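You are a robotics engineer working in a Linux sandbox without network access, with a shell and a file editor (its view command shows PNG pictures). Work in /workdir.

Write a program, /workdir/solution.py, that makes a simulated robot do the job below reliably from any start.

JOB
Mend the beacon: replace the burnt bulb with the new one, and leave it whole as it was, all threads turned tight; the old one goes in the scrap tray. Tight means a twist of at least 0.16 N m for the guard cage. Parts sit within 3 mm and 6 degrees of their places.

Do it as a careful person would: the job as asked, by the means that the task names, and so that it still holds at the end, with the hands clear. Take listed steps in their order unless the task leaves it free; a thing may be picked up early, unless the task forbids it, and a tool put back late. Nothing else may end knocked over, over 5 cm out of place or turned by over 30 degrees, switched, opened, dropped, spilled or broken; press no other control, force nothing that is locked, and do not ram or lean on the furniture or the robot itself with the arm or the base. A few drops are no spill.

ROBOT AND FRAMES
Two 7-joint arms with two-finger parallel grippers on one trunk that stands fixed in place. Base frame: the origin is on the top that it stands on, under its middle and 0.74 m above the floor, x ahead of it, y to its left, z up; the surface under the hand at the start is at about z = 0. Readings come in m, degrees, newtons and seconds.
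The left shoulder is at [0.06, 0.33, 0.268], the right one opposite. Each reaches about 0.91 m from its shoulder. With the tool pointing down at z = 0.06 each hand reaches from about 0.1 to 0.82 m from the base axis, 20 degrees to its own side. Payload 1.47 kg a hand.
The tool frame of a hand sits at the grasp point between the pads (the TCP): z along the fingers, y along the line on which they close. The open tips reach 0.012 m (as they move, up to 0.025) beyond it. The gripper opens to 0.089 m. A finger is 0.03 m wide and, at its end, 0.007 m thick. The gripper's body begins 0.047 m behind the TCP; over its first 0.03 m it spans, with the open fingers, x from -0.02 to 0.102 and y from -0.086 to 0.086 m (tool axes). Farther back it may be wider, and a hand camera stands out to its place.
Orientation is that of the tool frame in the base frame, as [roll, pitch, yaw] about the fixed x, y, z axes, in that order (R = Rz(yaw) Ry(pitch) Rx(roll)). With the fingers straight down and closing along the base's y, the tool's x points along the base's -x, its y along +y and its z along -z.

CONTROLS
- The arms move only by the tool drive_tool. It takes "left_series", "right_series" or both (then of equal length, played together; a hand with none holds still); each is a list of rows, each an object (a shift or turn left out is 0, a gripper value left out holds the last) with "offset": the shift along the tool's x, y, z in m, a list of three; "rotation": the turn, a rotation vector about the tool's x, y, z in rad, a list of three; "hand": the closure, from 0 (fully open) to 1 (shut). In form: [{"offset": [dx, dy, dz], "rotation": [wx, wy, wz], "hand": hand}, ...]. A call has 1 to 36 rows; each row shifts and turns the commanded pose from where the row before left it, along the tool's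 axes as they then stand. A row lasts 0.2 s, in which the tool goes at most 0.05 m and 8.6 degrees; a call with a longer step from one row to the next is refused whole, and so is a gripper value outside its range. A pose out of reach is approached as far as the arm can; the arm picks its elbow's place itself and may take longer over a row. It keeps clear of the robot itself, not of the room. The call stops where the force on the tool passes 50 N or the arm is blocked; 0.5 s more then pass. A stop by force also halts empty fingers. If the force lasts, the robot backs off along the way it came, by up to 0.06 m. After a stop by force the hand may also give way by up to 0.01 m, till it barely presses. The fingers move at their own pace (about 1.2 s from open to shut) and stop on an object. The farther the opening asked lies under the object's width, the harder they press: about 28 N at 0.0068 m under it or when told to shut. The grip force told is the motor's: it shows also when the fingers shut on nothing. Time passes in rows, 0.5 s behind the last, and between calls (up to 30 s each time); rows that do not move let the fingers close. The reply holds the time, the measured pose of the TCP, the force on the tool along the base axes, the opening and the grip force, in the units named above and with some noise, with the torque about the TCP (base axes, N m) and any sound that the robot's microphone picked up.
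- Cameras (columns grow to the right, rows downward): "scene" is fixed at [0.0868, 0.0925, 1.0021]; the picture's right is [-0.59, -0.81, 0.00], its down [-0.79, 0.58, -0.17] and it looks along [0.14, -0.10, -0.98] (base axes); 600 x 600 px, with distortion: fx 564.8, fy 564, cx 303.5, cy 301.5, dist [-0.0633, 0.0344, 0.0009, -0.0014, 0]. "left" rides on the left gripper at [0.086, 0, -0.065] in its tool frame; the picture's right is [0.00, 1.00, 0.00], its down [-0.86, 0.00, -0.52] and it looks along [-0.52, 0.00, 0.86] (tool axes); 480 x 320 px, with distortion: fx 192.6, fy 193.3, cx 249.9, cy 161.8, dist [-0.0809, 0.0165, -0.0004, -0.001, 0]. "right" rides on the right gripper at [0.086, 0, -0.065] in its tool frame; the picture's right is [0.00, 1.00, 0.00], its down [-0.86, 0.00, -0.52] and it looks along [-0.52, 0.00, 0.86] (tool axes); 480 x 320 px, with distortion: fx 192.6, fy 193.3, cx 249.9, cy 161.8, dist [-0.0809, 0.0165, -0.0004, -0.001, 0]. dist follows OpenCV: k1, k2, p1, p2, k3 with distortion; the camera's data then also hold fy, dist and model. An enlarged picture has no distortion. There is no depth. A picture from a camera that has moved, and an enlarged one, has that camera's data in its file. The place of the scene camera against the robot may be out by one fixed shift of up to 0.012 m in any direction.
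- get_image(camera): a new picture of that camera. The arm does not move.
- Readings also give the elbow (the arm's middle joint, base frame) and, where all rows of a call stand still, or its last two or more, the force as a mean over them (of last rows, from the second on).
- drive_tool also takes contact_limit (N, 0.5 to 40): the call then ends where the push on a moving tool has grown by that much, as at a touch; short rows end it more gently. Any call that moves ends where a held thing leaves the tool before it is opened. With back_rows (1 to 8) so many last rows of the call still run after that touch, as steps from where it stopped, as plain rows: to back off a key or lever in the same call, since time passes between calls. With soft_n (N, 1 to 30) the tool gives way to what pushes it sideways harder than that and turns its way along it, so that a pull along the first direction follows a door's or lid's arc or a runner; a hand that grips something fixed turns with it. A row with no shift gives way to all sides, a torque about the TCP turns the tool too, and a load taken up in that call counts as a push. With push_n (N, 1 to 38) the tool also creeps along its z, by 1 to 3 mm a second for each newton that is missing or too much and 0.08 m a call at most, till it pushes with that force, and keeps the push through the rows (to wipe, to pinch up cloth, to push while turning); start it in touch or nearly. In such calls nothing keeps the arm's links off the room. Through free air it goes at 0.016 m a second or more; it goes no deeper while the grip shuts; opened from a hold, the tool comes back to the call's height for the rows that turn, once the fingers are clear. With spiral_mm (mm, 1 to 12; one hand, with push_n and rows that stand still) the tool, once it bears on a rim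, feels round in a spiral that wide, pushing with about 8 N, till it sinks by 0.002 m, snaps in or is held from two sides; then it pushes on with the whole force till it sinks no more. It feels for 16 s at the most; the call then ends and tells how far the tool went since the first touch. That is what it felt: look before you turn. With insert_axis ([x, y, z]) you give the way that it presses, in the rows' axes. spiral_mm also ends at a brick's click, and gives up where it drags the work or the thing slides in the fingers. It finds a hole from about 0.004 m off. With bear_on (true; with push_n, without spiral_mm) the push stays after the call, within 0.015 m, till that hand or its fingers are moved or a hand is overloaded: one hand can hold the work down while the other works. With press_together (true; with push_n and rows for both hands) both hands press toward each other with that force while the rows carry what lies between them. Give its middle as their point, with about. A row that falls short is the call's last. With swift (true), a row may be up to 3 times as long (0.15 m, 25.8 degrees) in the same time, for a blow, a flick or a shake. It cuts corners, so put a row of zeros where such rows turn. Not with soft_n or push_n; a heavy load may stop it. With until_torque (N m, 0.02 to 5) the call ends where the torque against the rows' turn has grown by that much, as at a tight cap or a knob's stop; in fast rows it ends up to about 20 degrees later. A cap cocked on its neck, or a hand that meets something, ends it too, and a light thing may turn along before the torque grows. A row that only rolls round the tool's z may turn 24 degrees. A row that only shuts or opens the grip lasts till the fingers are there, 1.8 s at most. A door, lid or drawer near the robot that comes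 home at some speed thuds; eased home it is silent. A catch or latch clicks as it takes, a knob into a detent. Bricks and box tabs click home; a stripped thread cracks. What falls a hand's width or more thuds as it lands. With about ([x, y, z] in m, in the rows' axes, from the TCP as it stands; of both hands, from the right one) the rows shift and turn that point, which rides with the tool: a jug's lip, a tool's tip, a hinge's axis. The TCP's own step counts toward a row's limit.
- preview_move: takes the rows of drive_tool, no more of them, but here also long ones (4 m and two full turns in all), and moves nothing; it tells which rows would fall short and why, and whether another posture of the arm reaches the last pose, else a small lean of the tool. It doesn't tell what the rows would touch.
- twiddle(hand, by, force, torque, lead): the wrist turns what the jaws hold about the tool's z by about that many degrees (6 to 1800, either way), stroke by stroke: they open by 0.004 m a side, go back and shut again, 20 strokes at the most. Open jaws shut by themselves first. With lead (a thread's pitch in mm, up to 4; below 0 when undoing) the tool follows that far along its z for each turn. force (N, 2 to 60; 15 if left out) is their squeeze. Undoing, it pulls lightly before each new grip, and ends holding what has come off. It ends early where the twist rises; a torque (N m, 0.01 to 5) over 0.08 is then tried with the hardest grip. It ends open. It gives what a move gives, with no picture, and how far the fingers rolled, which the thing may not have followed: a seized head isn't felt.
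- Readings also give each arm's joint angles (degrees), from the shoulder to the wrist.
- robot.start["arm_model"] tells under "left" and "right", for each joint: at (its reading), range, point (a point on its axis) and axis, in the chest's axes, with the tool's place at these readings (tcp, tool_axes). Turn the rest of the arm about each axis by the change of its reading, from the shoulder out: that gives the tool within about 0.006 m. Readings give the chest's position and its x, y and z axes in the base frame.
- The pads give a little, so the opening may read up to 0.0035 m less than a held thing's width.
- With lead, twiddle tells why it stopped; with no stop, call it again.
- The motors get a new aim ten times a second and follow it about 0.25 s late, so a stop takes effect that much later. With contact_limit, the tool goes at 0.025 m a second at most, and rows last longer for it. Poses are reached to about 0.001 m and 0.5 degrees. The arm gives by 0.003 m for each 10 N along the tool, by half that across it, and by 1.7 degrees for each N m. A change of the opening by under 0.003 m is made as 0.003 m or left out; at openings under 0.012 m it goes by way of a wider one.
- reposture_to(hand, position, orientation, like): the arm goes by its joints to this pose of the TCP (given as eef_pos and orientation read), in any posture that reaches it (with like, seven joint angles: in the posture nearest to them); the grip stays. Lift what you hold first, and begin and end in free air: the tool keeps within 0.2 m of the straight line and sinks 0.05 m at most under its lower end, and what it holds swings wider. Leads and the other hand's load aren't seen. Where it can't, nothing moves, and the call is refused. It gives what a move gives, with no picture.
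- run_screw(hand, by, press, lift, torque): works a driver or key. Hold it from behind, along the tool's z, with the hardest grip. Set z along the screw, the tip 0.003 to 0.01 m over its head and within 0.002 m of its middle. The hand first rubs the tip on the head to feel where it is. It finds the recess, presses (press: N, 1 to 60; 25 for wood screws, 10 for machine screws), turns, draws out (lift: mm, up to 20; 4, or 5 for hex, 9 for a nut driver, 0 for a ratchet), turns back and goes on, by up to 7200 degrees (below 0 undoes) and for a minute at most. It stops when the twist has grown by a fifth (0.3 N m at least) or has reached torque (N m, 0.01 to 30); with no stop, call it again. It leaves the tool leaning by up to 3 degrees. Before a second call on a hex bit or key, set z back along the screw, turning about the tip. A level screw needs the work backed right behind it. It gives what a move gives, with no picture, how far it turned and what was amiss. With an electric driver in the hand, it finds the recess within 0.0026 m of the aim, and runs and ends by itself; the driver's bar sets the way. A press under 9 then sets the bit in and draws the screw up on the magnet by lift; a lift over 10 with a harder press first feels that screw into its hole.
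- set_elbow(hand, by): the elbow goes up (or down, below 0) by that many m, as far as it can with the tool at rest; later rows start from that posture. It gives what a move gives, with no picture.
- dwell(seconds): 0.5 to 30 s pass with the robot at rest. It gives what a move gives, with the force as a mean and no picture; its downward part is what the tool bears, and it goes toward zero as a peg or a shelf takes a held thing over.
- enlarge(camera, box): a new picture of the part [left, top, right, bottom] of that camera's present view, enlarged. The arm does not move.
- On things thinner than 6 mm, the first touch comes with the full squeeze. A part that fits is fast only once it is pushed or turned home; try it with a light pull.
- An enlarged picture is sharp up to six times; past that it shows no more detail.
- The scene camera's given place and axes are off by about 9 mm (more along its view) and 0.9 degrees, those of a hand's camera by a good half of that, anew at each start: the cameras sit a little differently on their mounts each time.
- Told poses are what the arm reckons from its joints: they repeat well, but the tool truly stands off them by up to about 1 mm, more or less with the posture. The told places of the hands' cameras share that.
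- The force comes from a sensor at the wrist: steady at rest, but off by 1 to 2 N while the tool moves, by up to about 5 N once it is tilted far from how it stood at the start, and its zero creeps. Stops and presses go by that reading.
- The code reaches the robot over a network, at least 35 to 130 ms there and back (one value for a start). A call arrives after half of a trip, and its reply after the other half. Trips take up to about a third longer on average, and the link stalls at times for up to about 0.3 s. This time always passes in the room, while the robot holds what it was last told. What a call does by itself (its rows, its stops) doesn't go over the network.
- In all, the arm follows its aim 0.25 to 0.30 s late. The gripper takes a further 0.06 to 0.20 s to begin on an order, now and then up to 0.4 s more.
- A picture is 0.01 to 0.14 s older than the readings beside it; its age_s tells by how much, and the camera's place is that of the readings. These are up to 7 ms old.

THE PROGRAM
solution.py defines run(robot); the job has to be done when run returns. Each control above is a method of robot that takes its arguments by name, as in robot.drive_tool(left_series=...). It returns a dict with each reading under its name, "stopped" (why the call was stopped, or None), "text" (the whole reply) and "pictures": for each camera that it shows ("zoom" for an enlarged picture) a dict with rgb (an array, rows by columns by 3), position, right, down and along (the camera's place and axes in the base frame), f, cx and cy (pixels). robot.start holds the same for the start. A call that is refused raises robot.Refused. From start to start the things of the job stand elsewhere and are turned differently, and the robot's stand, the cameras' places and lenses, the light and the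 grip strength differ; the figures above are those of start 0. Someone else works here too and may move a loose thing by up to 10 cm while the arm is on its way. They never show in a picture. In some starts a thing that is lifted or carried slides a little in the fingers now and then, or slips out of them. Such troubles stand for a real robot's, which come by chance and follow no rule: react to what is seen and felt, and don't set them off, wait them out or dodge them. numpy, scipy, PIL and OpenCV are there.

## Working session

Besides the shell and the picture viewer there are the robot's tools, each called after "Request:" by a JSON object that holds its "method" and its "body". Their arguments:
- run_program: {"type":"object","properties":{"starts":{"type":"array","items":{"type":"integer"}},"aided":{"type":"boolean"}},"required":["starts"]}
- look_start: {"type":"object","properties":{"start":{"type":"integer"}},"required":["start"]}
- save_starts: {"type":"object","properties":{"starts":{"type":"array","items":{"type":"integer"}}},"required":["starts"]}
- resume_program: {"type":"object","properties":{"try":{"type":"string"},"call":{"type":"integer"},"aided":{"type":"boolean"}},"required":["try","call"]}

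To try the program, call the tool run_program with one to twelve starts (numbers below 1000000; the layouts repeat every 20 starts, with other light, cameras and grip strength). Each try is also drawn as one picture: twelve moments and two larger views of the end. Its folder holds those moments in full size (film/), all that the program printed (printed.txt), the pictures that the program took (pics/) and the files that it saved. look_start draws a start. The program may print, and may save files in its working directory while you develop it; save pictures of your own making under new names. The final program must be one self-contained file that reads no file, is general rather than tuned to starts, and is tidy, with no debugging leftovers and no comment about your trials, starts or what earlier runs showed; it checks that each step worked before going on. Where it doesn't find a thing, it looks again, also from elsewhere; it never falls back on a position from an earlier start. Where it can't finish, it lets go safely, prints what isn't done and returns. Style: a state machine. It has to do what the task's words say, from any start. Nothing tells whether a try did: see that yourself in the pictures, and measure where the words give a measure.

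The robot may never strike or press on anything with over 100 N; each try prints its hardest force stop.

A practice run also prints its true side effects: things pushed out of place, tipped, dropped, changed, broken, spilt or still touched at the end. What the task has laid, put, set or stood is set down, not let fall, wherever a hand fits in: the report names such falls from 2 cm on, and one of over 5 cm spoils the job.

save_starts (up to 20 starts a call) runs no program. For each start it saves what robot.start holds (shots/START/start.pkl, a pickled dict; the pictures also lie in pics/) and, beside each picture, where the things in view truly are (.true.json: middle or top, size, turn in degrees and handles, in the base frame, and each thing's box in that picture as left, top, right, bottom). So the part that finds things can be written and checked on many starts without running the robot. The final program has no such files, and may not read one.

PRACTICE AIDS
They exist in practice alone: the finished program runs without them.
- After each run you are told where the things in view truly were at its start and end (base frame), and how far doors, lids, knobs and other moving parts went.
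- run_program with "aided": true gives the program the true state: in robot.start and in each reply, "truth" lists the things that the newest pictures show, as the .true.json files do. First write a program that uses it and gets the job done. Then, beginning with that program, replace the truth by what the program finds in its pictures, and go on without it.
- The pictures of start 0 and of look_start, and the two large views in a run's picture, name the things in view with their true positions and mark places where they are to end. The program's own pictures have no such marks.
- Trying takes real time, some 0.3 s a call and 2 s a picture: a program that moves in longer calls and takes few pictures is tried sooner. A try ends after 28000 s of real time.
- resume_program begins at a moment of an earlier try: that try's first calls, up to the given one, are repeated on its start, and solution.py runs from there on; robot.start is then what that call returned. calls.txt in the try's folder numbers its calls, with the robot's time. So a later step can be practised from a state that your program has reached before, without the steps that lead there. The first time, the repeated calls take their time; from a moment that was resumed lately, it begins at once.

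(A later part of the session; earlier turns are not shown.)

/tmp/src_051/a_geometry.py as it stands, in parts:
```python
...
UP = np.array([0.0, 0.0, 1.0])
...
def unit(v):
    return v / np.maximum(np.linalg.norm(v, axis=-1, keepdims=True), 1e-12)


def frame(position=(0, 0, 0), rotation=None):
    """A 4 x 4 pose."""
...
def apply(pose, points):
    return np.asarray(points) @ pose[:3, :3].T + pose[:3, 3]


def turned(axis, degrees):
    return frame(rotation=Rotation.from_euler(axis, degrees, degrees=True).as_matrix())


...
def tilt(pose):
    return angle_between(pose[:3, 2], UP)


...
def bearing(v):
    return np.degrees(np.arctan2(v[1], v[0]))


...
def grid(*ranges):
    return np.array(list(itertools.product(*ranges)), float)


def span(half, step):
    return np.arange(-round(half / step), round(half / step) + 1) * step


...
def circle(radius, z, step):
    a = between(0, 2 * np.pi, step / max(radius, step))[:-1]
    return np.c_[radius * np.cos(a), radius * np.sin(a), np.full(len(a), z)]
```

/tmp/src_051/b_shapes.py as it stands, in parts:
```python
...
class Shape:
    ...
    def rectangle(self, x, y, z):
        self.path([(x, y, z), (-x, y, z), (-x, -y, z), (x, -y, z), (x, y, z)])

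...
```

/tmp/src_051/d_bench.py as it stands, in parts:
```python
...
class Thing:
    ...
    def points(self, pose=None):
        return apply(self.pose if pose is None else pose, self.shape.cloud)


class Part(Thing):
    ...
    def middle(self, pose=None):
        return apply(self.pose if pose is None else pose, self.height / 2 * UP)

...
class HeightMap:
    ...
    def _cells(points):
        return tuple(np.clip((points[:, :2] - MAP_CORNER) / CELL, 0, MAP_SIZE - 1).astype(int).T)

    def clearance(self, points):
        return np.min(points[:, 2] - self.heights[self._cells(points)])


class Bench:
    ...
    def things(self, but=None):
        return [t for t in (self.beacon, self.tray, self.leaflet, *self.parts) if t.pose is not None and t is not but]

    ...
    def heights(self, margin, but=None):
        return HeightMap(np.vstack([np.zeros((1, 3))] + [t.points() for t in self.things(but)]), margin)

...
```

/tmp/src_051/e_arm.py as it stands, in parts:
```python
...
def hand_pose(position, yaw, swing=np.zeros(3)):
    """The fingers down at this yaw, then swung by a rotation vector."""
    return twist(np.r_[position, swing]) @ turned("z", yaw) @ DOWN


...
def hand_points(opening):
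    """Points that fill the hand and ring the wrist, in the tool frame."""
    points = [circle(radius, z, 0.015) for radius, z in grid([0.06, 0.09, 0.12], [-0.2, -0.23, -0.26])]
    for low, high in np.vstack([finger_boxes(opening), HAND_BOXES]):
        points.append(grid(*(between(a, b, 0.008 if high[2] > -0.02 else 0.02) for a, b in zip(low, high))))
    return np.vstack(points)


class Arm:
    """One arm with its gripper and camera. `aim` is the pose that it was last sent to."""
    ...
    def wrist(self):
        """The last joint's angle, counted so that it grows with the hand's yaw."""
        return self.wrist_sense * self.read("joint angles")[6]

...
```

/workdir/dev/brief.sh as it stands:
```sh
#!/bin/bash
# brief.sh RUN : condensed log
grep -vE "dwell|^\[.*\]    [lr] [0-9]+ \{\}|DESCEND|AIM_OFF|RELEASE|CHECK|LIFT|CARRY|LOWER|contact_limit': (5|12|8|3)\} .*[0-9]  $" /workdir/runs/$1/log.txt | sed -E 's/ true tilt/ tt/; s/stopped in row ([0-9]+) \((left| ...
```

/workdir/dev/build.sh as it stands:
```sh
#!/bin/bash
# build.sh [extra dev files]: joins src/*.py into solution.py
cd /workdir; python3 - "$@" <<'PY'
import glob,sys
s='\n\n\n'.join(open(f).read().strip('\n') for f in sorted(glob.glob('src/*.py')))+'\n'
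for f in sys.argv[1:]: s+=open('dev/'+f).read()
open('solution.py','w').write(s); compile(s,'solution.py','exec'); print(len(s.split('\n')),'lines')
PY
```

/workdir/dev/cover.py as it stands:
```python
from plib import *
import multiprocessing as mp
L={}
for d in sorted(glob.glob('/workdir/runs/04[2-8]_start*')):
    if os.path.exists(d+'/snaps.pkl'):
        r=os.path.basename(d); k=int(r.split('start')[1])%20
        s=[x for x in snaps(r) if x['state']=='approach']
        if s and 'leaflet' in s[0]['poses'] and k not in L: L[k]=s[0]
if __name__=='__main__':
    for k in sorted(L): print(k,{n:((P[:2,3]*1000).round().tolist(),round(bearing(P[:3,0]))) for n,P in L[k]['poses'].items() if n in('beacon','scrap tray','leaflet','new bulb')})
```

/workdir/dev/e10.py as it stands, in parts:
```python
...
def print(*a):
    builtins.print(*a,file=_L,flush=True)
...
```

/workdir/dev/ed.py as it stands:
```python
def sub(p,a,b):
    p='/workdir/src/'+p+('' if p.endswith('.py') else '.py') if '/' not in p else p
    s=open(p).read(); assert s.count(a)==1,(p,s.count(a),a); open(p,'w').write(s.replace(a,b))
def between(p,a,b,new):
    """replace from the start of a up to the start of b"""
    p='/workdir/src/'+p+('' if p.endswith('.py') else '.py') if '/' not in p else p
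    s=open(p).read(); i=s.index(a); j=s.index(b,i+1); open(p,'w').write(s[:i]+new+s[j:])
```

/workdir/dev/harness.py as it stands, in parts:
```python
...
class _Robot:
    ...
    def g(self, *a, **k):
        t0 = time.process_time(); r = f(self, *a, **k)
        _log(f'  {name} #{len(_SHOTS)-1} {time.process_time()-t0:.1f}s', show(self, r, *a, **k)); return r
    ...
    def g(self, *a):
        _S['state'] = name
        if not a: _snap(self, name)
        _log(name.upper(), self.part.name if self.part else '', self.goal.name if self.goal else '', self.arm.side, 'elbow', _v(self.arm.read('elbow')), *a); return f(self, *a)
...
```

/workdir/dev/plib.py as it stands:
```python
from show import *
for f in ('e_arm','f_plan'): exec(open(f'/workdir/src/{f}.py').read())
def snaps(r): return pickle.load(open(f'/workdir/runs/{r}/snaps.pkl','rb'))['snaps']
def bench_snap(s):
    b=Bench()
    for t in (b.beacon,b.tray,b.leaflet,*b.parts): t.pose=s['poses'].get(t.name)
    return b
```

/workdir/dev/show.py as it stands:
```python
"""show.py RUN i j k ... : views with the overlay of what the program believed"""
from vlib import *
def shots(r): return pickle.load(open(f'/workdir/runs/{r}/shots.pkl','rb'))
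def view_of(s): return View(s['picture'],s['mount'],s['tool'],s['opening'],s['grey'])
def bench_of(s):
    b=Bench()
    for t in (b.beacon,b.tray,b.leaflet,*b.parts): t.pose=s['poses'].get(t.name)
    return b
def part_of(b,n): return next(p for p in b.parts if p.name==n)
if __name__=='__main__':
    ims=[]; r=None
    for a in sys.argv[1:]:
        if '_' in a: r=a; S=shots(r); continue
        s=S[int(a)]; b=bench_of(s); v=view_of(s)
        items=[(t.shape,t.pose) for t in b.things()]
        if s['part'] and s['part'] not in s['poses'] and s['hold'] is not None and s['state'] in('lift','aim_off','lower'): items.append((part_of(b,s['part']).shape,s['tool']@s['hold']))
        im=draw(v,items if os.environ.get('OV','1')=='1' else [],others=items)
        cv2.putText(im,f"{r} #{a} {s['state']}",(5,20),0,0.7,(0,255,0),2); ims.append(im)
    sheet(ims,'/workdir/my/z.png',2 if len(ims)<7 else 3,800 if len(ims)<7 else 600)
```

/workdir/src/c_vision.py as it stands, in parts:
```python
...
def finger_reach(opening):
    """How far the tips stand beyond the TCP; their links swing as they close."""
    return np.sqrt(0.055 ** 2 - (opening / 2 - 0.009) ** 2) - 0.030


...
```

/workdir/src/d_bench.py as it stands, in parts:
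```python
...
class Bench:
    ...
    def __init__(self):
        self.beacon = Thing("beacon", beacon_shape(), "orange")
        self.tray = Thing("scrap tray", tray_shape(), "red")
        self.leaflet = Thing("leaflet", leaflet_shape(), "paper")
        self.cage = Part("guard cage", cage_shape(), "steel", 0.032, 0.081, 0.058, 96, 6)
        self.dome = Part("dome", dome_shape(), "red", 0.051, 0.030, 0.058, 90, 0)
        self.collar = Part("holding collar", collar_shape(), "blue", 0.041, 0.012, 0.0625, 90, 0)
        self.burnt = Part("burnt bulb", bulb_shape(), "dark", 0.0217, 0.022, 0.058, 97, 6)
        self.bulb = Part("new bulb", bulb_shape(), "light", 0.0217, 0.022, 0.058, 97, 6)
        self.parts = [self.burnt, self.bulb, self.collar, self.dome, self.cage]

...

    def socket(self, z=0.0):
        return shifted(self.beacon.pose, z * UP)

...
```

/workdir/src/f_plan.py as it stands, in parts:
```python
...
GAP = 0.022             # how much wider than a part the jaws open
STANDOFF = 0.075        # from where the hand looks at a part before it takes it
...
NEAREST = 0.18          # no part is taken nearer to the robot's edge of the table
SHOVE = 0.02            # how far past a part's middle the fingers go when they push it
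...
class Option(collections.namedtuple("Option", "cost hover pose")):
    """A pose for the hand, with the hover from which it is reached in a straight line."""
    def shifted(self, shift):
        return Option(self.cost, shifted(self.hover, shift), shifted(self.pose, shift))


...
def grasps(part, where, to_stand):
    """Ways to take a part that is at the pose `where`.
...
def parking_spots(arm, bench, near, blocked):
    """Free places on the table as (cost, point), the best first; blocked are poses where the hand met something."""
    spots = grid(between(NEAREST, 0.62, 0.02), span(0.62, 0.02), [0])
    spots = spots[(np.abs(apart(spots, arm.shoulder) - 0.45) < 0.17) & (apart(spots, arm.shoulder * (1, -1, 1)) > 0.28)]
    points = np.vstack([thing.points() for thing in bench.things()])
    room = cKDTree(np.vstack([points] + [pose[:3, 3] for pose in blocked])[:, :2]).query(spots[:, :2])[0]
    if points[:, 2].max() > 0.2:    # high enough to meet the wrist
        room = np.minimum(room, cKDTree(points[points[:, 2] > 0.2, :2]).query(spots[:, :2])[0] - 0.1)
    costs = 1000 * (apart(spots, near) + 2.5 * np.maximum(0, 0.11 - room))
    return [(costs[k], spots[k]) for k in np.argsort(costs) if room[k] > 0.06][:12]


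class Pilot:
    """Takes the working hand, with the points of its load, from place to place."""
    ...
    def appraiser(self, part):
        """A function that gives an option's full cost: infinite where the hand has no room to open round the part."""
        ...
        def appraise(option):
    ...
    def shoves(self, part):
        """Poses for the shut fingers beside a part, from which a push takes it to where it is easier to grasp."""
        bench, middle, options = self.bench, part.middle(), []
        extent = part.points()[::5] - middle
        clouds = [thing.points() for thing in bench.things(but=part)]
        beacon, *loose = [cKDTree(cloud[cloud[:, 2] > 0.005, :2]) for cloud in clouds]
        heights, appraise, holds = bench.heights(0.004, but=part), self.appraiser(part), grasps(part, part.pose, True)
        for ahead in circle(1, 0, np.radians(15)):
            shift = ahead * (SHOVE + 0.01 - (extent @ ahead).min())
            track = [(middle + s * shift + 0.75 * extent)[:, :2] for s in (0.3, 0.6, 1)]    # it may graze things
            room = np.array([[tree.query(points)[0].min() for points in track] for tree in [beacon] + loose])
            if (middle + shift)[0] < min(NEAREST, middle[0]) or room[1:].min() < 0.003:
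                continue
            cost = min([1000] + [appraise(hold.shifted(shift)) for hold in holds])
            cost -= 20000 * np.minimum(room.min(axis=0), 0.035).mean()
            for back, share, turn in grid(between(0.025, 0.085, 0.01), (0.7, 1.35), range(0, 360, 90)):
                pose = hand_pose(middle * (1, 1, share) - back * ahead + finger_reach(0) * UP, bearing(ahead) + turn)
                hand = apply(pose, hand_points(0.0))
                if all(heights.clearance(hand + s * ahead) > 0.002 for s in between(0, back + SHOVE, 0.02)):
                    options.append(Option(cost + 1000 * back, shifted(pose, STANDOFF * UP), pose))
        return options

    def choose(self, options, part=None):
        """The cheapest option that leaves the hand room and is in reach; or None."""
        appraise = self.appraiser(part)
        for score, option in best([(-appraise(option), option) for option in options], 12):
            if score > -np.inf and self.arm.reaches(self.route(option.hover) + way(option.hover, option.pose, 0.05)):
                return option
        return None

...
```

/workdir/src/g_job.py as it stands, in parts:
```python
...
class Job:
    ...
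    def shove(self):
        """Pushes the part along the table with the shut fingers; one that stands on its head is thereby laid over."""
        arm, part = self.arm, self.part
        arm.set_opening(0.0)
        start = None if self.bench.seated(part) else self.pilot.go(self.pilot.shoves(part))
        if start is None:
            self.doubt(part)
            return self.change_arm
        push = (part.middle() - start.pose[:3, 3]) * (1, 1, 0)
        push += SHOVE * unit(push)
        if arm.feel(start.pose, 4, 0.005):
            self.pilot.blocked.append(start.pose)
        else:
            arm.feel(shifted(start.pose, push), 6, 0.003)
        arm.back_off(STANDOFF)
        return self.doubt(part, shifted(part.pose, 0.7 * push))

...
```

```bash
cd /workdir/dev; cat > cover2.py <<'E'
from cover import *
def job(a):
    k,name=a; s=L[k]; b=bench_snap(s)
    for p in b.parts: p.pose=None
    arm=Arm.__new__(Arm); vars(arm).update(s['arms']['left']['arm']); arm.side='left'; arm.turn_to=lambda g:(0,0)
    pil=Pilot(arm,b); p=part_of(b,name); H={m:b.heights(m) for m in(0,0.004,0.016)}; b.heights=lambda m,but=None:H[m]
    rng=np.random.default_rng(k); out=[]
    by=b.beacon.pose[1,3]
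    for x,y in grid(np.arange(0.16,0.56,0.025),by+span(0.35,0.025)):
        for t in (0,p.lying,180)[:3 if name=='holding collar' else 2]:
            pose=turned('z',rng.uniform(0,360))@turned('y',t); pose=shifted(pose,np.r_[x,y,0]-np.r_[p.middle(pose)[:2],p.points(pose)[:,2].min()])
            pts=p.points(pose)*(1,1,0)
            if H[0].clearance(pts)<-0.0045: continue
            if H[0].clearance(pts)<-0.001: pose=shifted(pose,0.004*UP)
            p.pose=pose; arm.opening=p.width+GAP; ap=pil.appraiser(p); r=0
            if not any(np.isfinite(ap(g)) for g in sorted(grasps(p,pose,True),key=lambda g:g.cost)):
                arm.opening=0.0; ap=pil.appraiser(None); r=1 if any(np.isfinite(ap(g)) for g in pil.shoves(p)) else 2
            out.append((x,y,t,r)); p.pose=None
    return a,np.array(out)
if __name__=='__main__':
    import matplotlib; matplotlib.use('Agg')
E
python3 -c "import matplotlib" ; sed -i '$d' cover2.py; cat >> cover2.py <<'E'
    K=[int(a) for a in sys.argv[1:]]; N=['holding collar','dome','new bulb','guard cage']
    with mp.Pool(2) as pool: R=dict(pool.map(job,[(k,n) for k in K for n in N],1))
    rows=[]
    for k in K:
        ims=[]; b=bench_snap(L[k]); by=b.beacon.pose[1,3]
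        px=lambda x,y:(int(200-(y-by)*520),int(380-x*520))
        for n in N:
            im=np.full((320,400,3),255,np.uint8)
            for t in(b.beacon,b.tray,b.leaflet):
                for q in t.points()[::3]: cv2.circle(im,px(*q[:2]),1,(200,200,200),-1)
            for x,y,t,r in R[k,n]:
                u,v=px(x,y); u+=0 if t==0 else 4 if t<150 else 8
                cv2.rectangle(im,(u-5,v-4),(u-2,v+4),[(170,255,170),(0,170,255),(0,0,255)][int(r)],-1)
            o=R[k,n]; print(k,n,{int(t):[int(((o[:,2]==t)&(o[:,3]==r)).sum()) for r in range(3)] for t in set(o[:,2])})
            cv2.putText(im,f'{k} {n}',(5,15),0,0.5,(0,0,0),1); ims.append(im)
        rows.append(np.hstack(ims))
    cv2.imwrite('/workdir/my/z.png',np.vstack(rows))
E
time python3 cover2.py 14 12 0
```

```text
14 holding collar {0: [260, 6, 2], 90: [243, 24, 3], 180: [239, 23, 6]}
14 dome {0: [254, 0, 0], 90: [212, 3, 3]}
14 new bulb {0: [267, 0, 2], 97: [207, 16, 17]}
14 guard cage {0: [219, 0, 0], 96: [166, 24, 1]}
12 holding collar {0: [263, 5, 4], 90: [245, 23, 2], 180: [250, 18, 4]}
12 dome {0: [261, 0, 0], 90: [222, 7, 0]}
12 new bulb {0: [270, 2, 4], 97: [209, 29, 6]}
12 guard cage {0: [231, 0, 0], 96: [183, 16, 0]}
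0 holding collar {0: [322, 6, 0], 90: [296, 29, 3], 180: [286, 41, 1]}
0 dome {0: [308, 0, 0], 90: [258, 4, 1]}
0 new bulb {0: [331, 3, 1], 97: [260, 31, 7]}
0 guard cage {0: [267, 0, 0], 96: [207, 27, 0]}Traceback (most recent call last):
  File "<string>", line 1, in <module>
    import matplotlib
ModuleNotFoundError: No module named 'matplotlib'

real	5m11.049s
user	9m56.257s
sys	0m0.325s
```

View /workdir/my/z.png

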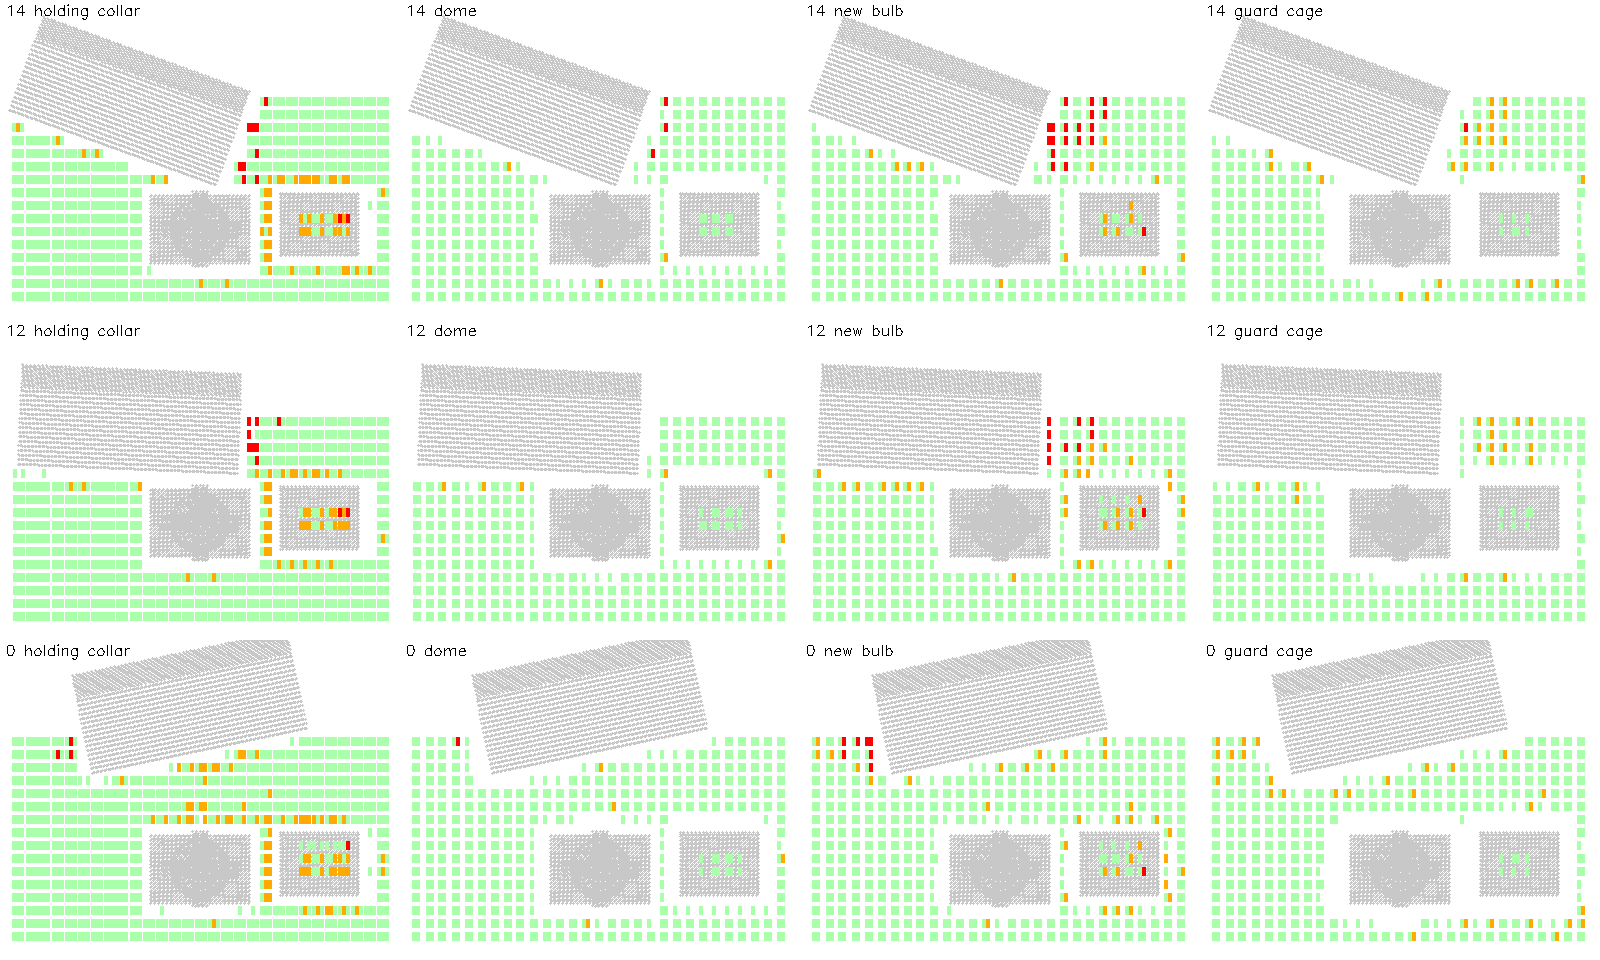

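```bash
cd /workdir/dev; python3 - <<'E'
from ed import *
sub('f_plan','''        for ahead in circle(1, 0, np.radians(15)):
''','''        away = [(middle - point) * (1, 1, 0) for cloud in clouds for point in cloud[cloud[:, 2] > 0.2][::10]]
        away = min(away, key=np.linalg.norm, default=UP)        # from what is high enough to meet the wrist
        leans = [np.zeros(3)] + [0.6 * np.cross(UP, unit(away))] * int(np.linalg.norm(away) < 0.15)
        for ahead in circle(1, 0, np.radians(15)):
''')
sub('f_plan','''                pose = hand_pose(middle * (1, 1, share) - back * ahead + finger_reach(0) * UP, bearing(ahead) + turn)
                hand = apply(pose, hand_points(0.0))
                if all(heights.clearance(hand + s * ahead) > 0.002 for s in between(0, back + SHOVE, 0.02)):
                    options.append(Option(cost + 1000 * back, shifted(pose, STANDOFF * UP), pose))
''','''                for lean in leans:
                    tips = hand_pose(middle * (1, 1, share) - back * ahead, bearing(ahead) + turn, lean)
                    pose, hover = (tips @ frame((0, 0, -finger_reach(0) - rise)) for rise in (0, STANDOFF))
                    hand = apply(pose, hand_points(0.0))
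                    if all(heights.clearance(hand + s * ahead) > 0.002 for s in between(0, back + SHOVE, 0.02)):
                        options.append(Option(cost + 1000 * back + 200 * lean.any(), hover, pose))
''')
E
sed -i 's/np.arange(0.16,0.56,0.025),by+span(0.35,0.025)/np.arange(0.385,0.56,0.025),by+span(0.35,0.025)/' cover2.py; time python3 cover2.py 14 12
```

```text
14 holding collar {0: [118, 2, 0], 90: [102, 16, 1], 180: [109, 10, 1]}
14 dome {0: [108, 0, 0], 90: [90, 6, 0]}
14 new bulb {0: [117, 4, 0], 97: [79, 24, 0]}
14 guard cage {0: [97, 0, 0], 96: [65, 20, 0]}
12 holding collar {0: [86, 5, 0], 90: [77, 14, 0], 180: [78, 13, 0]}
12 dome {0: [79, 0, 0], 90: [65, 6, 0]}
12 new bulb {0: [87, 8, 0], 97: [52, 27, 0]}
12 guard cage {0: [72, 0, 0], 96: [38, 16, 0]}
real	2m57.884s
user	5m25.721s
sys	0m0.385s
```

View /workdir/my/z.png

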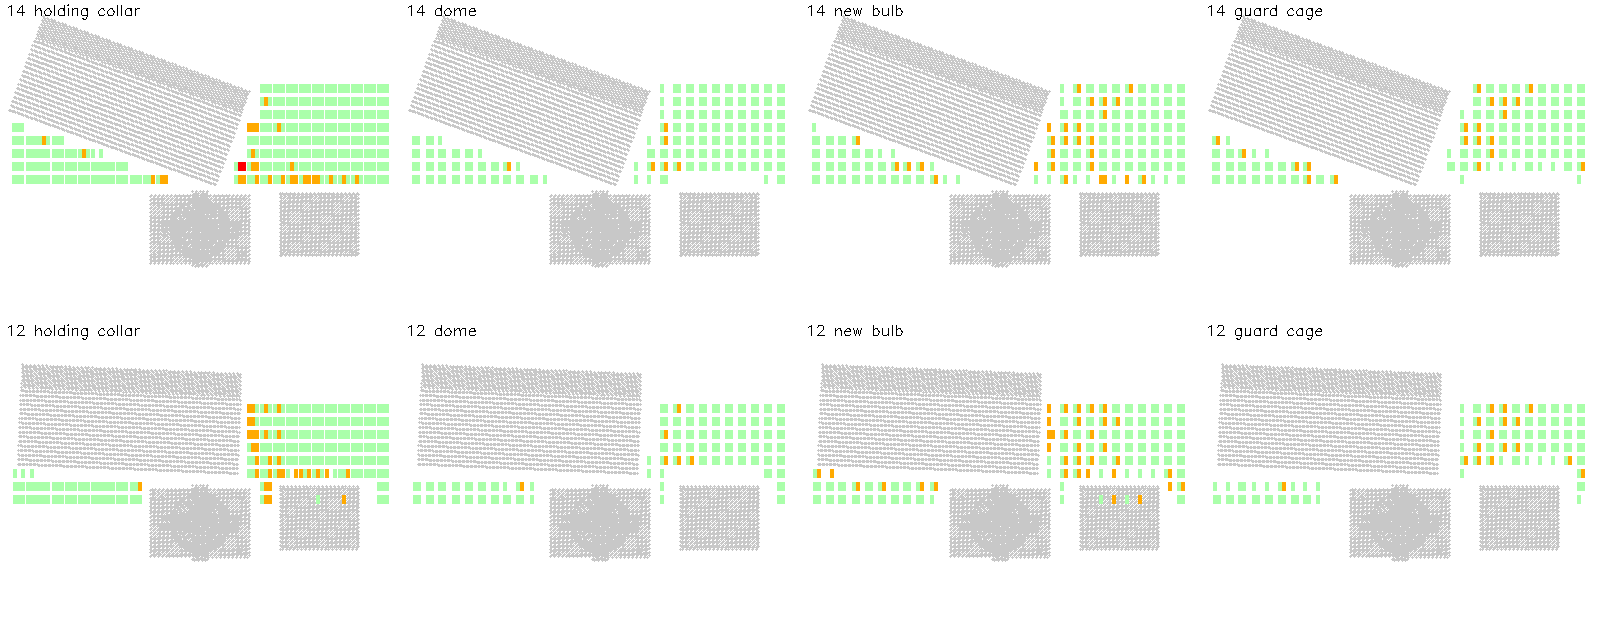

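```bash
cd /workdir/dev; python3 - <<'E'
from ed import *
between('f_plan','''        away = [(middle - point)''','''    def choose(''','''        away = min((middle - self.bench.high_points()) * (1, 1, 0), key=np.linalg.norm, default=UP)
        leans = (0, 0.6) if np.linalg.norm(away) < 0.15 else (0,)
        for ahead in circle(1, 0, np.radians(15)):
            shift = ahead * (SHOVE + 0.01 - (extent @ ahead).min())
            track = [(middle + s * shift + 0.75 * extent)[:, :2] for s in (0.3, 0.6, 1)]    # it may graze things
            room = np.array([[tree.query(points)[0].min() for points in track] for tree in [beacon] + loose])
            if (middle + shift)[0] < min(NEAREST, middle[0]) or room[1:].min() < 0.003:
                continue
            cost = min([1000] + [appraise(hold.shifted(shift)) for hold in holds])
            cost -= 20000 * np.minimum(room.min(axis=0), 0.035).mean()
            for back, share, turn, lean in grid(between(0.025, 0.085, 0.01), (0.7, 1.35), range(0, 360, 90), leans):
                swing = lean * np.cross(UP, unit(away))
                tips = hand_pose(middle * (1, 1, share) - back * ahead, bearing(ahead) + turn, swing)
                pose, hover = (tips @ frame((0, 0, -finger_reach(0) - rise)) for rise in (0, STANDOFF))
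                hand = apply(pose, hand_points(0.0))
                if all(heights.clearance(hand + s * ahead) > 0.002 for s in between(0, back + SHOVE, 0.02)):
                    options.append(Option(cost + 1000 * back + 300 * lean, hover, pose))
        return options

''')
sub('f_plan','self.bench.high_points())','bench.high_points())')
sub('f_plan','''    if points[:, 2].max() > 0.2:    # high enough to meet the wrist
        room = np.minimum(room, cKDTree(points[points[:, 2] > 0.2, :2]).query(spots[:, :2])[0] - 0.1)
''','''    room = np.minimum(room, cKDTree(bench.high_points()[:, :2]).query(spots[:, :2])[0] - 0.1)
''')
sub('d_bench','''    def socket(self, z=0.0):''','''    def high_points(self):
        """Points of things that are high enough to meet the wrist."""
        points = np.vstack([thing.points() for thing in self.things()])
        return points[points[:, 2] > 0.2]

    def socket(self, z=0.0):''')
sub('g_job','''        push = (part.middle() - start.pose[:3, 3]) * (1, 1, 0)
''','''        push = (part.middle() - apply(start.pose, (0, 0, finger_reach(0)))) * (1, 1, 0)
''')
E
python3 -c "
from scipy.spatial import cKDTree; import numpy as np
print(cKDTree(np.zeros((0,2))).query(np.zeros((3,2)))[0])"
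cp _resume.py _r314.py; cat >> _resume.py <<'E'
_g = grasps
def grasps(part, where, to_stand): return [g for g in _g(part, where, to_stand) if tilt(where) > 35 or g.cost < 400]
E
./build.sh harness.py _resume.py
```

```text
[inf inf inf]
1867 lines
```

Request:
{"method": "resume_program", "body": {"try": "051_start314", "call": 166, "aided": true}}

```text
start 314: the program ran to its end; ended at 725 s after 205 calls; force stops 0; side effects: none; picture: runs/053_start314/film.png
truly, at the start (base frame, m): bulb middle [0.171, 0.014, 0.029], turned -13.0 degrees; beacon dome middle [0.29, 0.1, 0.095], turned -90.0 degrees; guard cage middle [0.29, 0.1, 0.106], turned -90.0 degrees; scrap tray top [0.3, -0.13, 0.004], turned -90.0 degrees; leaflet middle [0.537, 0.235, 0.133], turned -110.0 degrees; scrap tray middle [0.3, -0.13, 0.015], turned -90.0 degrees
truly, at the end (base frame, m): bulb middle [0.29, 0.1, 0.087], turned -30.0 degrees; holding collar middle [0.377, 0.025, 0.013], turned -110.0 degrees; beacon dome middle [0.321, 0.441, 0.037], turned -79.0 degrees; guard cage middle [0.34, 0.3, 0.048], turned -64.0 degrees; burnt bulb middle [0.3, -0.131, 0.033], turned -90.0 degrees; scrap tray top [0.3, -0.13, 0.004], turned -90.0 degrees; box of beacon domes middle [0.68, 0.7, 0.05], turned -87.0 degrees; box of spare seals middle [0.695, -0.535, 0.03], turned -86.0 degrees
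Stopped, as neither hand can reach the holding collar. Not done: fit the holding collar, fit the dome, fit the guard cage, tighten the cage.
```

```bash
cd /workdir; dev/brief.sh 053_start314 170 | head -32
```

```text
[166    0.0] APPROACH holding collar SOCKET left elbow (107.0 468.0 527.3)
[167  306.4] MAKE_ROOM holding collar SOCKET left elbow (107.0 468.0 527.3)
[167  306.4] SHOVE holding collar SOCKET left elbow (107.0 468.0 527.3)
[171  318.7]    l 15 {'cl': 4} p=(435.3 -64.3 38.2) F=[0.0, -0.5, -0.1] Tz=0.04 w=0.0 j7=118.2 e=0.47  
[172  324.5]    l 26 {'cl': 6} p=(381.7 -10.6 37.8) F=[0.6, -1.2, 0.3] Tz=0.07 w=0.0 j7=125.8 e=0.50  
[173  326.9] SEARCH holding collar SOCKET left elbow (44.0 187.0 527.9)
[178  336.2]   confirm #1 0.2s holding collar 0.59 (376.7 25.5 13.1) tilt 0.7 yaw -0 ERR (-0.3 0.5 0.1) tt 0 yaw -110.0
[184  345.3]   pinpoint #3 0.6s holding collar 0.71 (376.9 25.3 12.8) tilt 0.2 yaw -0 ERR (-0.1 0.3 -0.2) tt 0 yaw -110.0
[184  345.3] APPROACH holding collar SOCKET left elbow (96.9 272.1 557.9)
[185  347.8] MAKE_ROOM holding collar SOCKET left elbow (96.9 272.1 557.9)
[185  347.8] SHOVE holding collar SOCKET left elbow (96.9 272.1 557.9)
[186  349.7] CHANGE_ARM holding collar SOCKET left elbow (97.1 270.9 558.0)
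[189  361.8]    l 0 {'hand': 'left', 'position': [0.42, 0.58, 0.36], 'orientation': [-180.0, 0.0, -115.73876858080713], 'like': [53.9, -26.4, -17.5, 113.4, -7.7, 92.0, -1
[192  368.7] CALIBRATE holding collar SOCKET right elbow (114.9 -278.2 556.0)
[204  385.7]   calibrate #8 1.5s 4 views 0.83 mount (-4.3 -2.1 -5.8) [ 0.16 -0.06  0.39] beacon (290.4 100.0 -0.0) tilt 0.0 yaw -90
[204  385.7] SEARCH holding collar SOCKET right elbow (103.0 -254.9 552.9)
[209  396.4]   confirm #10 0.2s holding collar 0.63 (377.8 24.9 13.1) tilt 0.0 yaw -0 ERR (0.8 -0.1 0.1) tt 0 yaw -110.0
[216  406.5]   pinpoint #12 0.7s holding collar 0.79 (376.8 25.3 13.1) tilt 0.4 yaw -0 ERR (-0.2 0.3 0.1) tt 0 yaw -110.0
[216  406.5] APPROACH holding collar SOCKET right elbow (125.8 -255.8 549.0)
[217  408.9] MAKE_ROOM holding collar SOCKET right elbow (125.8 -255.8 549.0)
[217  408.9] SHOVE holding collar SOCKET right elbow (125.8 -255.8 549.0)
[218  410.9] CHANGE_ARM holding collar SOCKET right elbow (125.8 -255.8 549.0)
[222  422.6]    r 0 {'hand': 'right', 'position': [0.42, -0.58, 0.36], 'orientation': [180.0, 0.0, 112.28065003228029], 'like': [60.3, -19.0, -20.7, 100.3, -6.7, 97.5, -1
[222  422.6] SEARCH holding collar SOCKET left elbow (46.9 378.9 561.0)
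[227  429.3]   confirm #14 0.2s holding collar 0.58 (376.8 25.6 13.1) tilt 0.0 yaw -0 ERR (-0.2 0.6 0.1) tt 0 yaw -110.0
[233  438.1]   pinpoint #16 0.8s holding collar 0.72 (376.8 25.5 13.0) tilt 0.3 yaw -0 ERR (-0.2 0.5 -0.0) tt 0 yaw -110.0
[233  438.1] APPROACH holding collar SOCKET left elbow (108.0 281.9 558.2)
[234  441.1] MAKE_ROOM holding collar SOCKET left elbow (108.0 281.9 558.2)
[234  441.1] SHOVE holding collar SOCKET left elbow (108.0 281.9 558.2)
[235  443.0] CHANGE_ARM holding collar SOCKET left elbow (108.0 281.9 558.2)
[238  453.7]    l 0 {'hand': 'left', 'position': [0.42, 0.58, 0.36], 'orientation': [-180.0, 0.0, -115.73876858080713], 'like': [53.9, -26.4, -17.5, 113.4, -7.7, 92.0, -1
[238  453.7] SEARCH holding collar SOCKET right elbow (45.8 -379.9 561.1)
```

```bash
cd /workdir/dev; cat > t314.py <<'E'
from plib import *
s=next(x for x in snaps('053_start314') if x['state']=='shove'); b=bench_snap(s); p=b.collar
arm=Arm.__new__(Arm); vars(arm).update(s['arms']['left']['arm']); arm.side='left'; arm.opening=0.0; arm.turn_to=lambda g:(0,0)
pil=Pilot(arm,b); S=pil.shoves(p); ap=pil.appraiser(None); import collections
D=collections.defaultdict(list)
for o in S:
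    d=p.middle()-apply(o.pose,(0,0,finger_reach(0))); D[round(bearing(d))].append((ap(o),round(o.cost),round(np.hypot(*d[:2])*1000)))
for k,v in D.items(): print(k,len(v),min(v),min(x[1] for x in v))
H=b.heights(0.004,but=p); away=min((p.middle()-b.high_points())*(1,1,0),key=np.linalg.norm); print(away)
for a in (-60,-90,-120):
  ahead=apply(turned('z',a),(1,0,0))
  for back in (0.035,0.045,0.055):
    for turn in (0,90,180,270):
      pose=hand_pose(p.middle()*(1,1,1.35)-back*ahead,a+turn,0.6*np.cross(UP,unit(away)))@frame((0,0,-finger_reach(0)))
      h=apply(pose,hand_points(0.0)); c=h[:,2]-H.heights[H._cells(h)]; print(a,back,turn,round(c.min()*1000),(hand_points(0.0)[c.argmin()]*1000).round(),round(b.heights(0.004).clearance(h)*1000))
E
python3 t314.py
```

```text
90 7 (np.float64(817.0948672219296), 747, 35) 737
105 7 (np.float64(328.7681959828535), 329, 55) 299
120 7 (np.float64(417.9307354167636), 418, 55) 388
135 7 (np.float64(8.265345964818948), 8, 55) -22
150 7 (np.float64(58.63202400583572), 59, 65) 19
165 4 (np.float64(116.41725710677571), 46, 55) 16
-90 3 (inf, -377, 25) -377
-75 4 (np.float64(130.9999999999999), 61, 45) 41
-60 3 (np.float64(130.9999999999999), 61, 45) 41
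-45 3 (np.float64(130.9999999999999), 61, 45) 41
-30 3 (np.float64(130.9999999999999), 61, 45) 41
-15 7 (np.float64(120.99999999999989), 51, 35) 41
[-0.07 -0.05 -0.  ]
-60 0.035 0 -3 [ -9. -86. -46.] -14
-60 0.035 90 -11 [102.  -7. -47.] -11
-60 0.035 180 -4 [ 22.  86. -46.] -14
-60 0.035 270 7 [-25. -86. -46.] -8
-60 0.045 0 -17 [102.   7. -65.] -17
-60 0.045 90 -12 [102. -22. -47.] -12
-60 0.045 180 -4 [ 22.  86. -46.] -4
-60 0.045 270 3 [ -9. -86. -46.] 3
-60 0.055 0 -40 [102.  -7. -47.] -40
-60 0.055 90 -12 [102. -22. -47.] -12
-60 0.055 180 10 [ 22.  86. -63.] 10
-60 0.055 270 -5 [-25. -86. -46.] -5
-90 0.035 0 9 [-16.  -8.  24.] -17
-90 0.035 90 8 [16. -8. 24.] -11
-90 0.035 180 4 [102.  22. -47.] -17
-90 0.035 270 7 [-25.  86. -46.] -11
-90 0.045 0 9 [-16.  -8.  24.] -1
-90 0.045 90 8 [16. -8. 24.] -4
-90 0.045 180 4 [102.  22. -47.] -1
-90 0.045 270 7 [-25.  86. -46.] -4
-90 0.055 0 -49 [16.  8. 24.] -49
-90 0.055 90 -35 [-16.  17.  12.] -35
-90 0.055 180 -49 [-16.  -8.  24.] -49
-90 0.055 270 -35 [ 16. -17.  12.] -35
-120 0.035 0 -8 [ 86.  22. -47.] -18
-120 0.035 90 -13 [-25.  86. -46.] -13
-120 0.035 180 -3 [102.  -7. -47.] -18
-120 0.035 270 -14 [ 22. -86. -46.] -14
-120 0.045 0 -13 [ 86.  22. -47.] -13
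-120 0.045 90 -13 [-25.  86. -46.] -13
-120 0.045 180 -7 [102.   7. -47.] -7
-120 0.045 270 -14 [ 22. -86. -46.] -14
-120 0.055 0 -111 [16.  8. 24.] -111
-120 0.055 90 -84 [16.  8. 24.] -84
-120 0.055 180 -111 [-16.  -8.  24.] -111
-120 0.055 270 -84 [-16.  -8.  24.] -84
```

```bash
cd /workdir; dev/build.sh; awk 'length>120' solution.py | wc -l; python3 -m pyflakes solution.py 2>&1 | head; diff /tmp/solution_final.py solution.py; cp solution.py /tmp/solution_054.py
```

```text
1764 lines
0
python3.13: No module named pyflakes
310a311
> BARELY = SURE + 0.01                                    # the most that is granted to what cannot be seen from near
474c475,477
<         return edges * self.coloured(thing, pose, np.zeros((1, 3)), others)[0]
---
>         shown, whole = (len(self.outline(thing.shape, pose, hiding)[0]) for hiding in (others, ()))
>         exposure = min(1, shown / max(0.6 * whole, 1))      # a sliver of a hidden thing fits any straight edge
>         return edges * exposure * self.coloured(thing, pose, np.zeros((1, 3)), others)[0]
658a662,666
>     def high_points(self):
>         """Points of things that are high enough to meet the wrist."""
>         points = np.vstack([thing.points() for thing in self.things()])
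>         return points[points[:, 2] > 0.2]
> 
1096,1099c1104,1110
<     """Ways to take a part that is at the pose `where`. One that lies is best taken so that it can be stood up."""
<     floor, shallower = part.floor, between(0, 0.015, 0.003)
<     if tilt(where) < 35:
<         spins, swings, shallower = range(90, 450, 60 if part.sides else 20), [0], [0]
---
>     """Ways to take a part that is at the pose `where`.
> 
>     One that stands is best taken from straight above, and one that lies so that it can be stood up.
>     """
>     floor, shallower, stands = part.floor, between(0, 0.015, 0.003), tilt(where) < 35
>     if stands:
>         spins, swings, shallower = range(90, 450, 60 if part.sides else 20), span(36 * (where[2, 3] < 0.02), 18), [0]
1112c1123
<             awkward = to_stand and (abs(swing) > MAX_LEAN or hand[:, 2].min() < 0.006)
---
>             awkward = swing != 0 if stands else to_stand and (abs(swing) > MAX_LEAN or hand[:, 2].min() < 0.006)
1124,1125c1135
<     if points[:, 2].max() > 0.2:    # high enough to meet the wrist
<         room = np.minimum(room, cKDTree(points[points[:, 2] > 0.2, :2]).query(spots[:, :2])[0] - 0.1)
---
>     room = np.minimum(room, cKDTree(bench.high_points()[:, :2]).query(spots[:, :2])[0] - 0.1)
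1200a1211,1212
>         away = min((middle - bench.high_points()) * (1, 1, 0), key=np.linalg.norm, default=UP)
>         leans = (0, 0.6) if np.linalg.norm(away) < 0.15 else (0,)
1209,1210c1221,1224
<             for back, share, turn in grid(between(0.025, 0.085, 0.01), (0.7, 1.35), range(0, 360, 90)):
<                 pose = hand_pose(middle * (1, 1, share) - back * ahead + finger_reach(0) * UP, bearing(ahead) + turn)
---
>             for back, share, turn, lean in grid(between(0.025, 0.085, 0.01), (0.7, 1.35), range(0, 360, 90), leans):
>                 swing = lean * np.cross(UP, unit(away))
>                 tips = hand_pose(middle * (1, 1, share) - back * ahead, bearing(ahead) + turn, swing)
>                 pose, hover = (tips @ frame((0, 0, -finger_reach(0) - rise)) for rise in (0, STANDOFF))
1213c1227
<                     options.append(Option(cost + 1000 * back, shifted(pose, STANDOFF * UP), pose))
---
>                     options.append(Option(cost + 1000 * back + 300 * lean, hover, pose))
1393,1394c1407
<             if views:
<                 likeness, pose = self.bench.pinpoint(views, self.part, pose)
---
>             likeness, pose = self.bench.pinpoint(views, self.part, pose) if views else (min(likeness, BARELY), pose)
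1494a1508
>             self.doubt(part)
1496c1510
<         push = (part.middle() - start.pose[:3, 3]) * (1, 1, 0)
---
>         push = (part.middle() - apply(start.pose, (0, 0, finger_reach(0)))) * (1, 1, 0)
```

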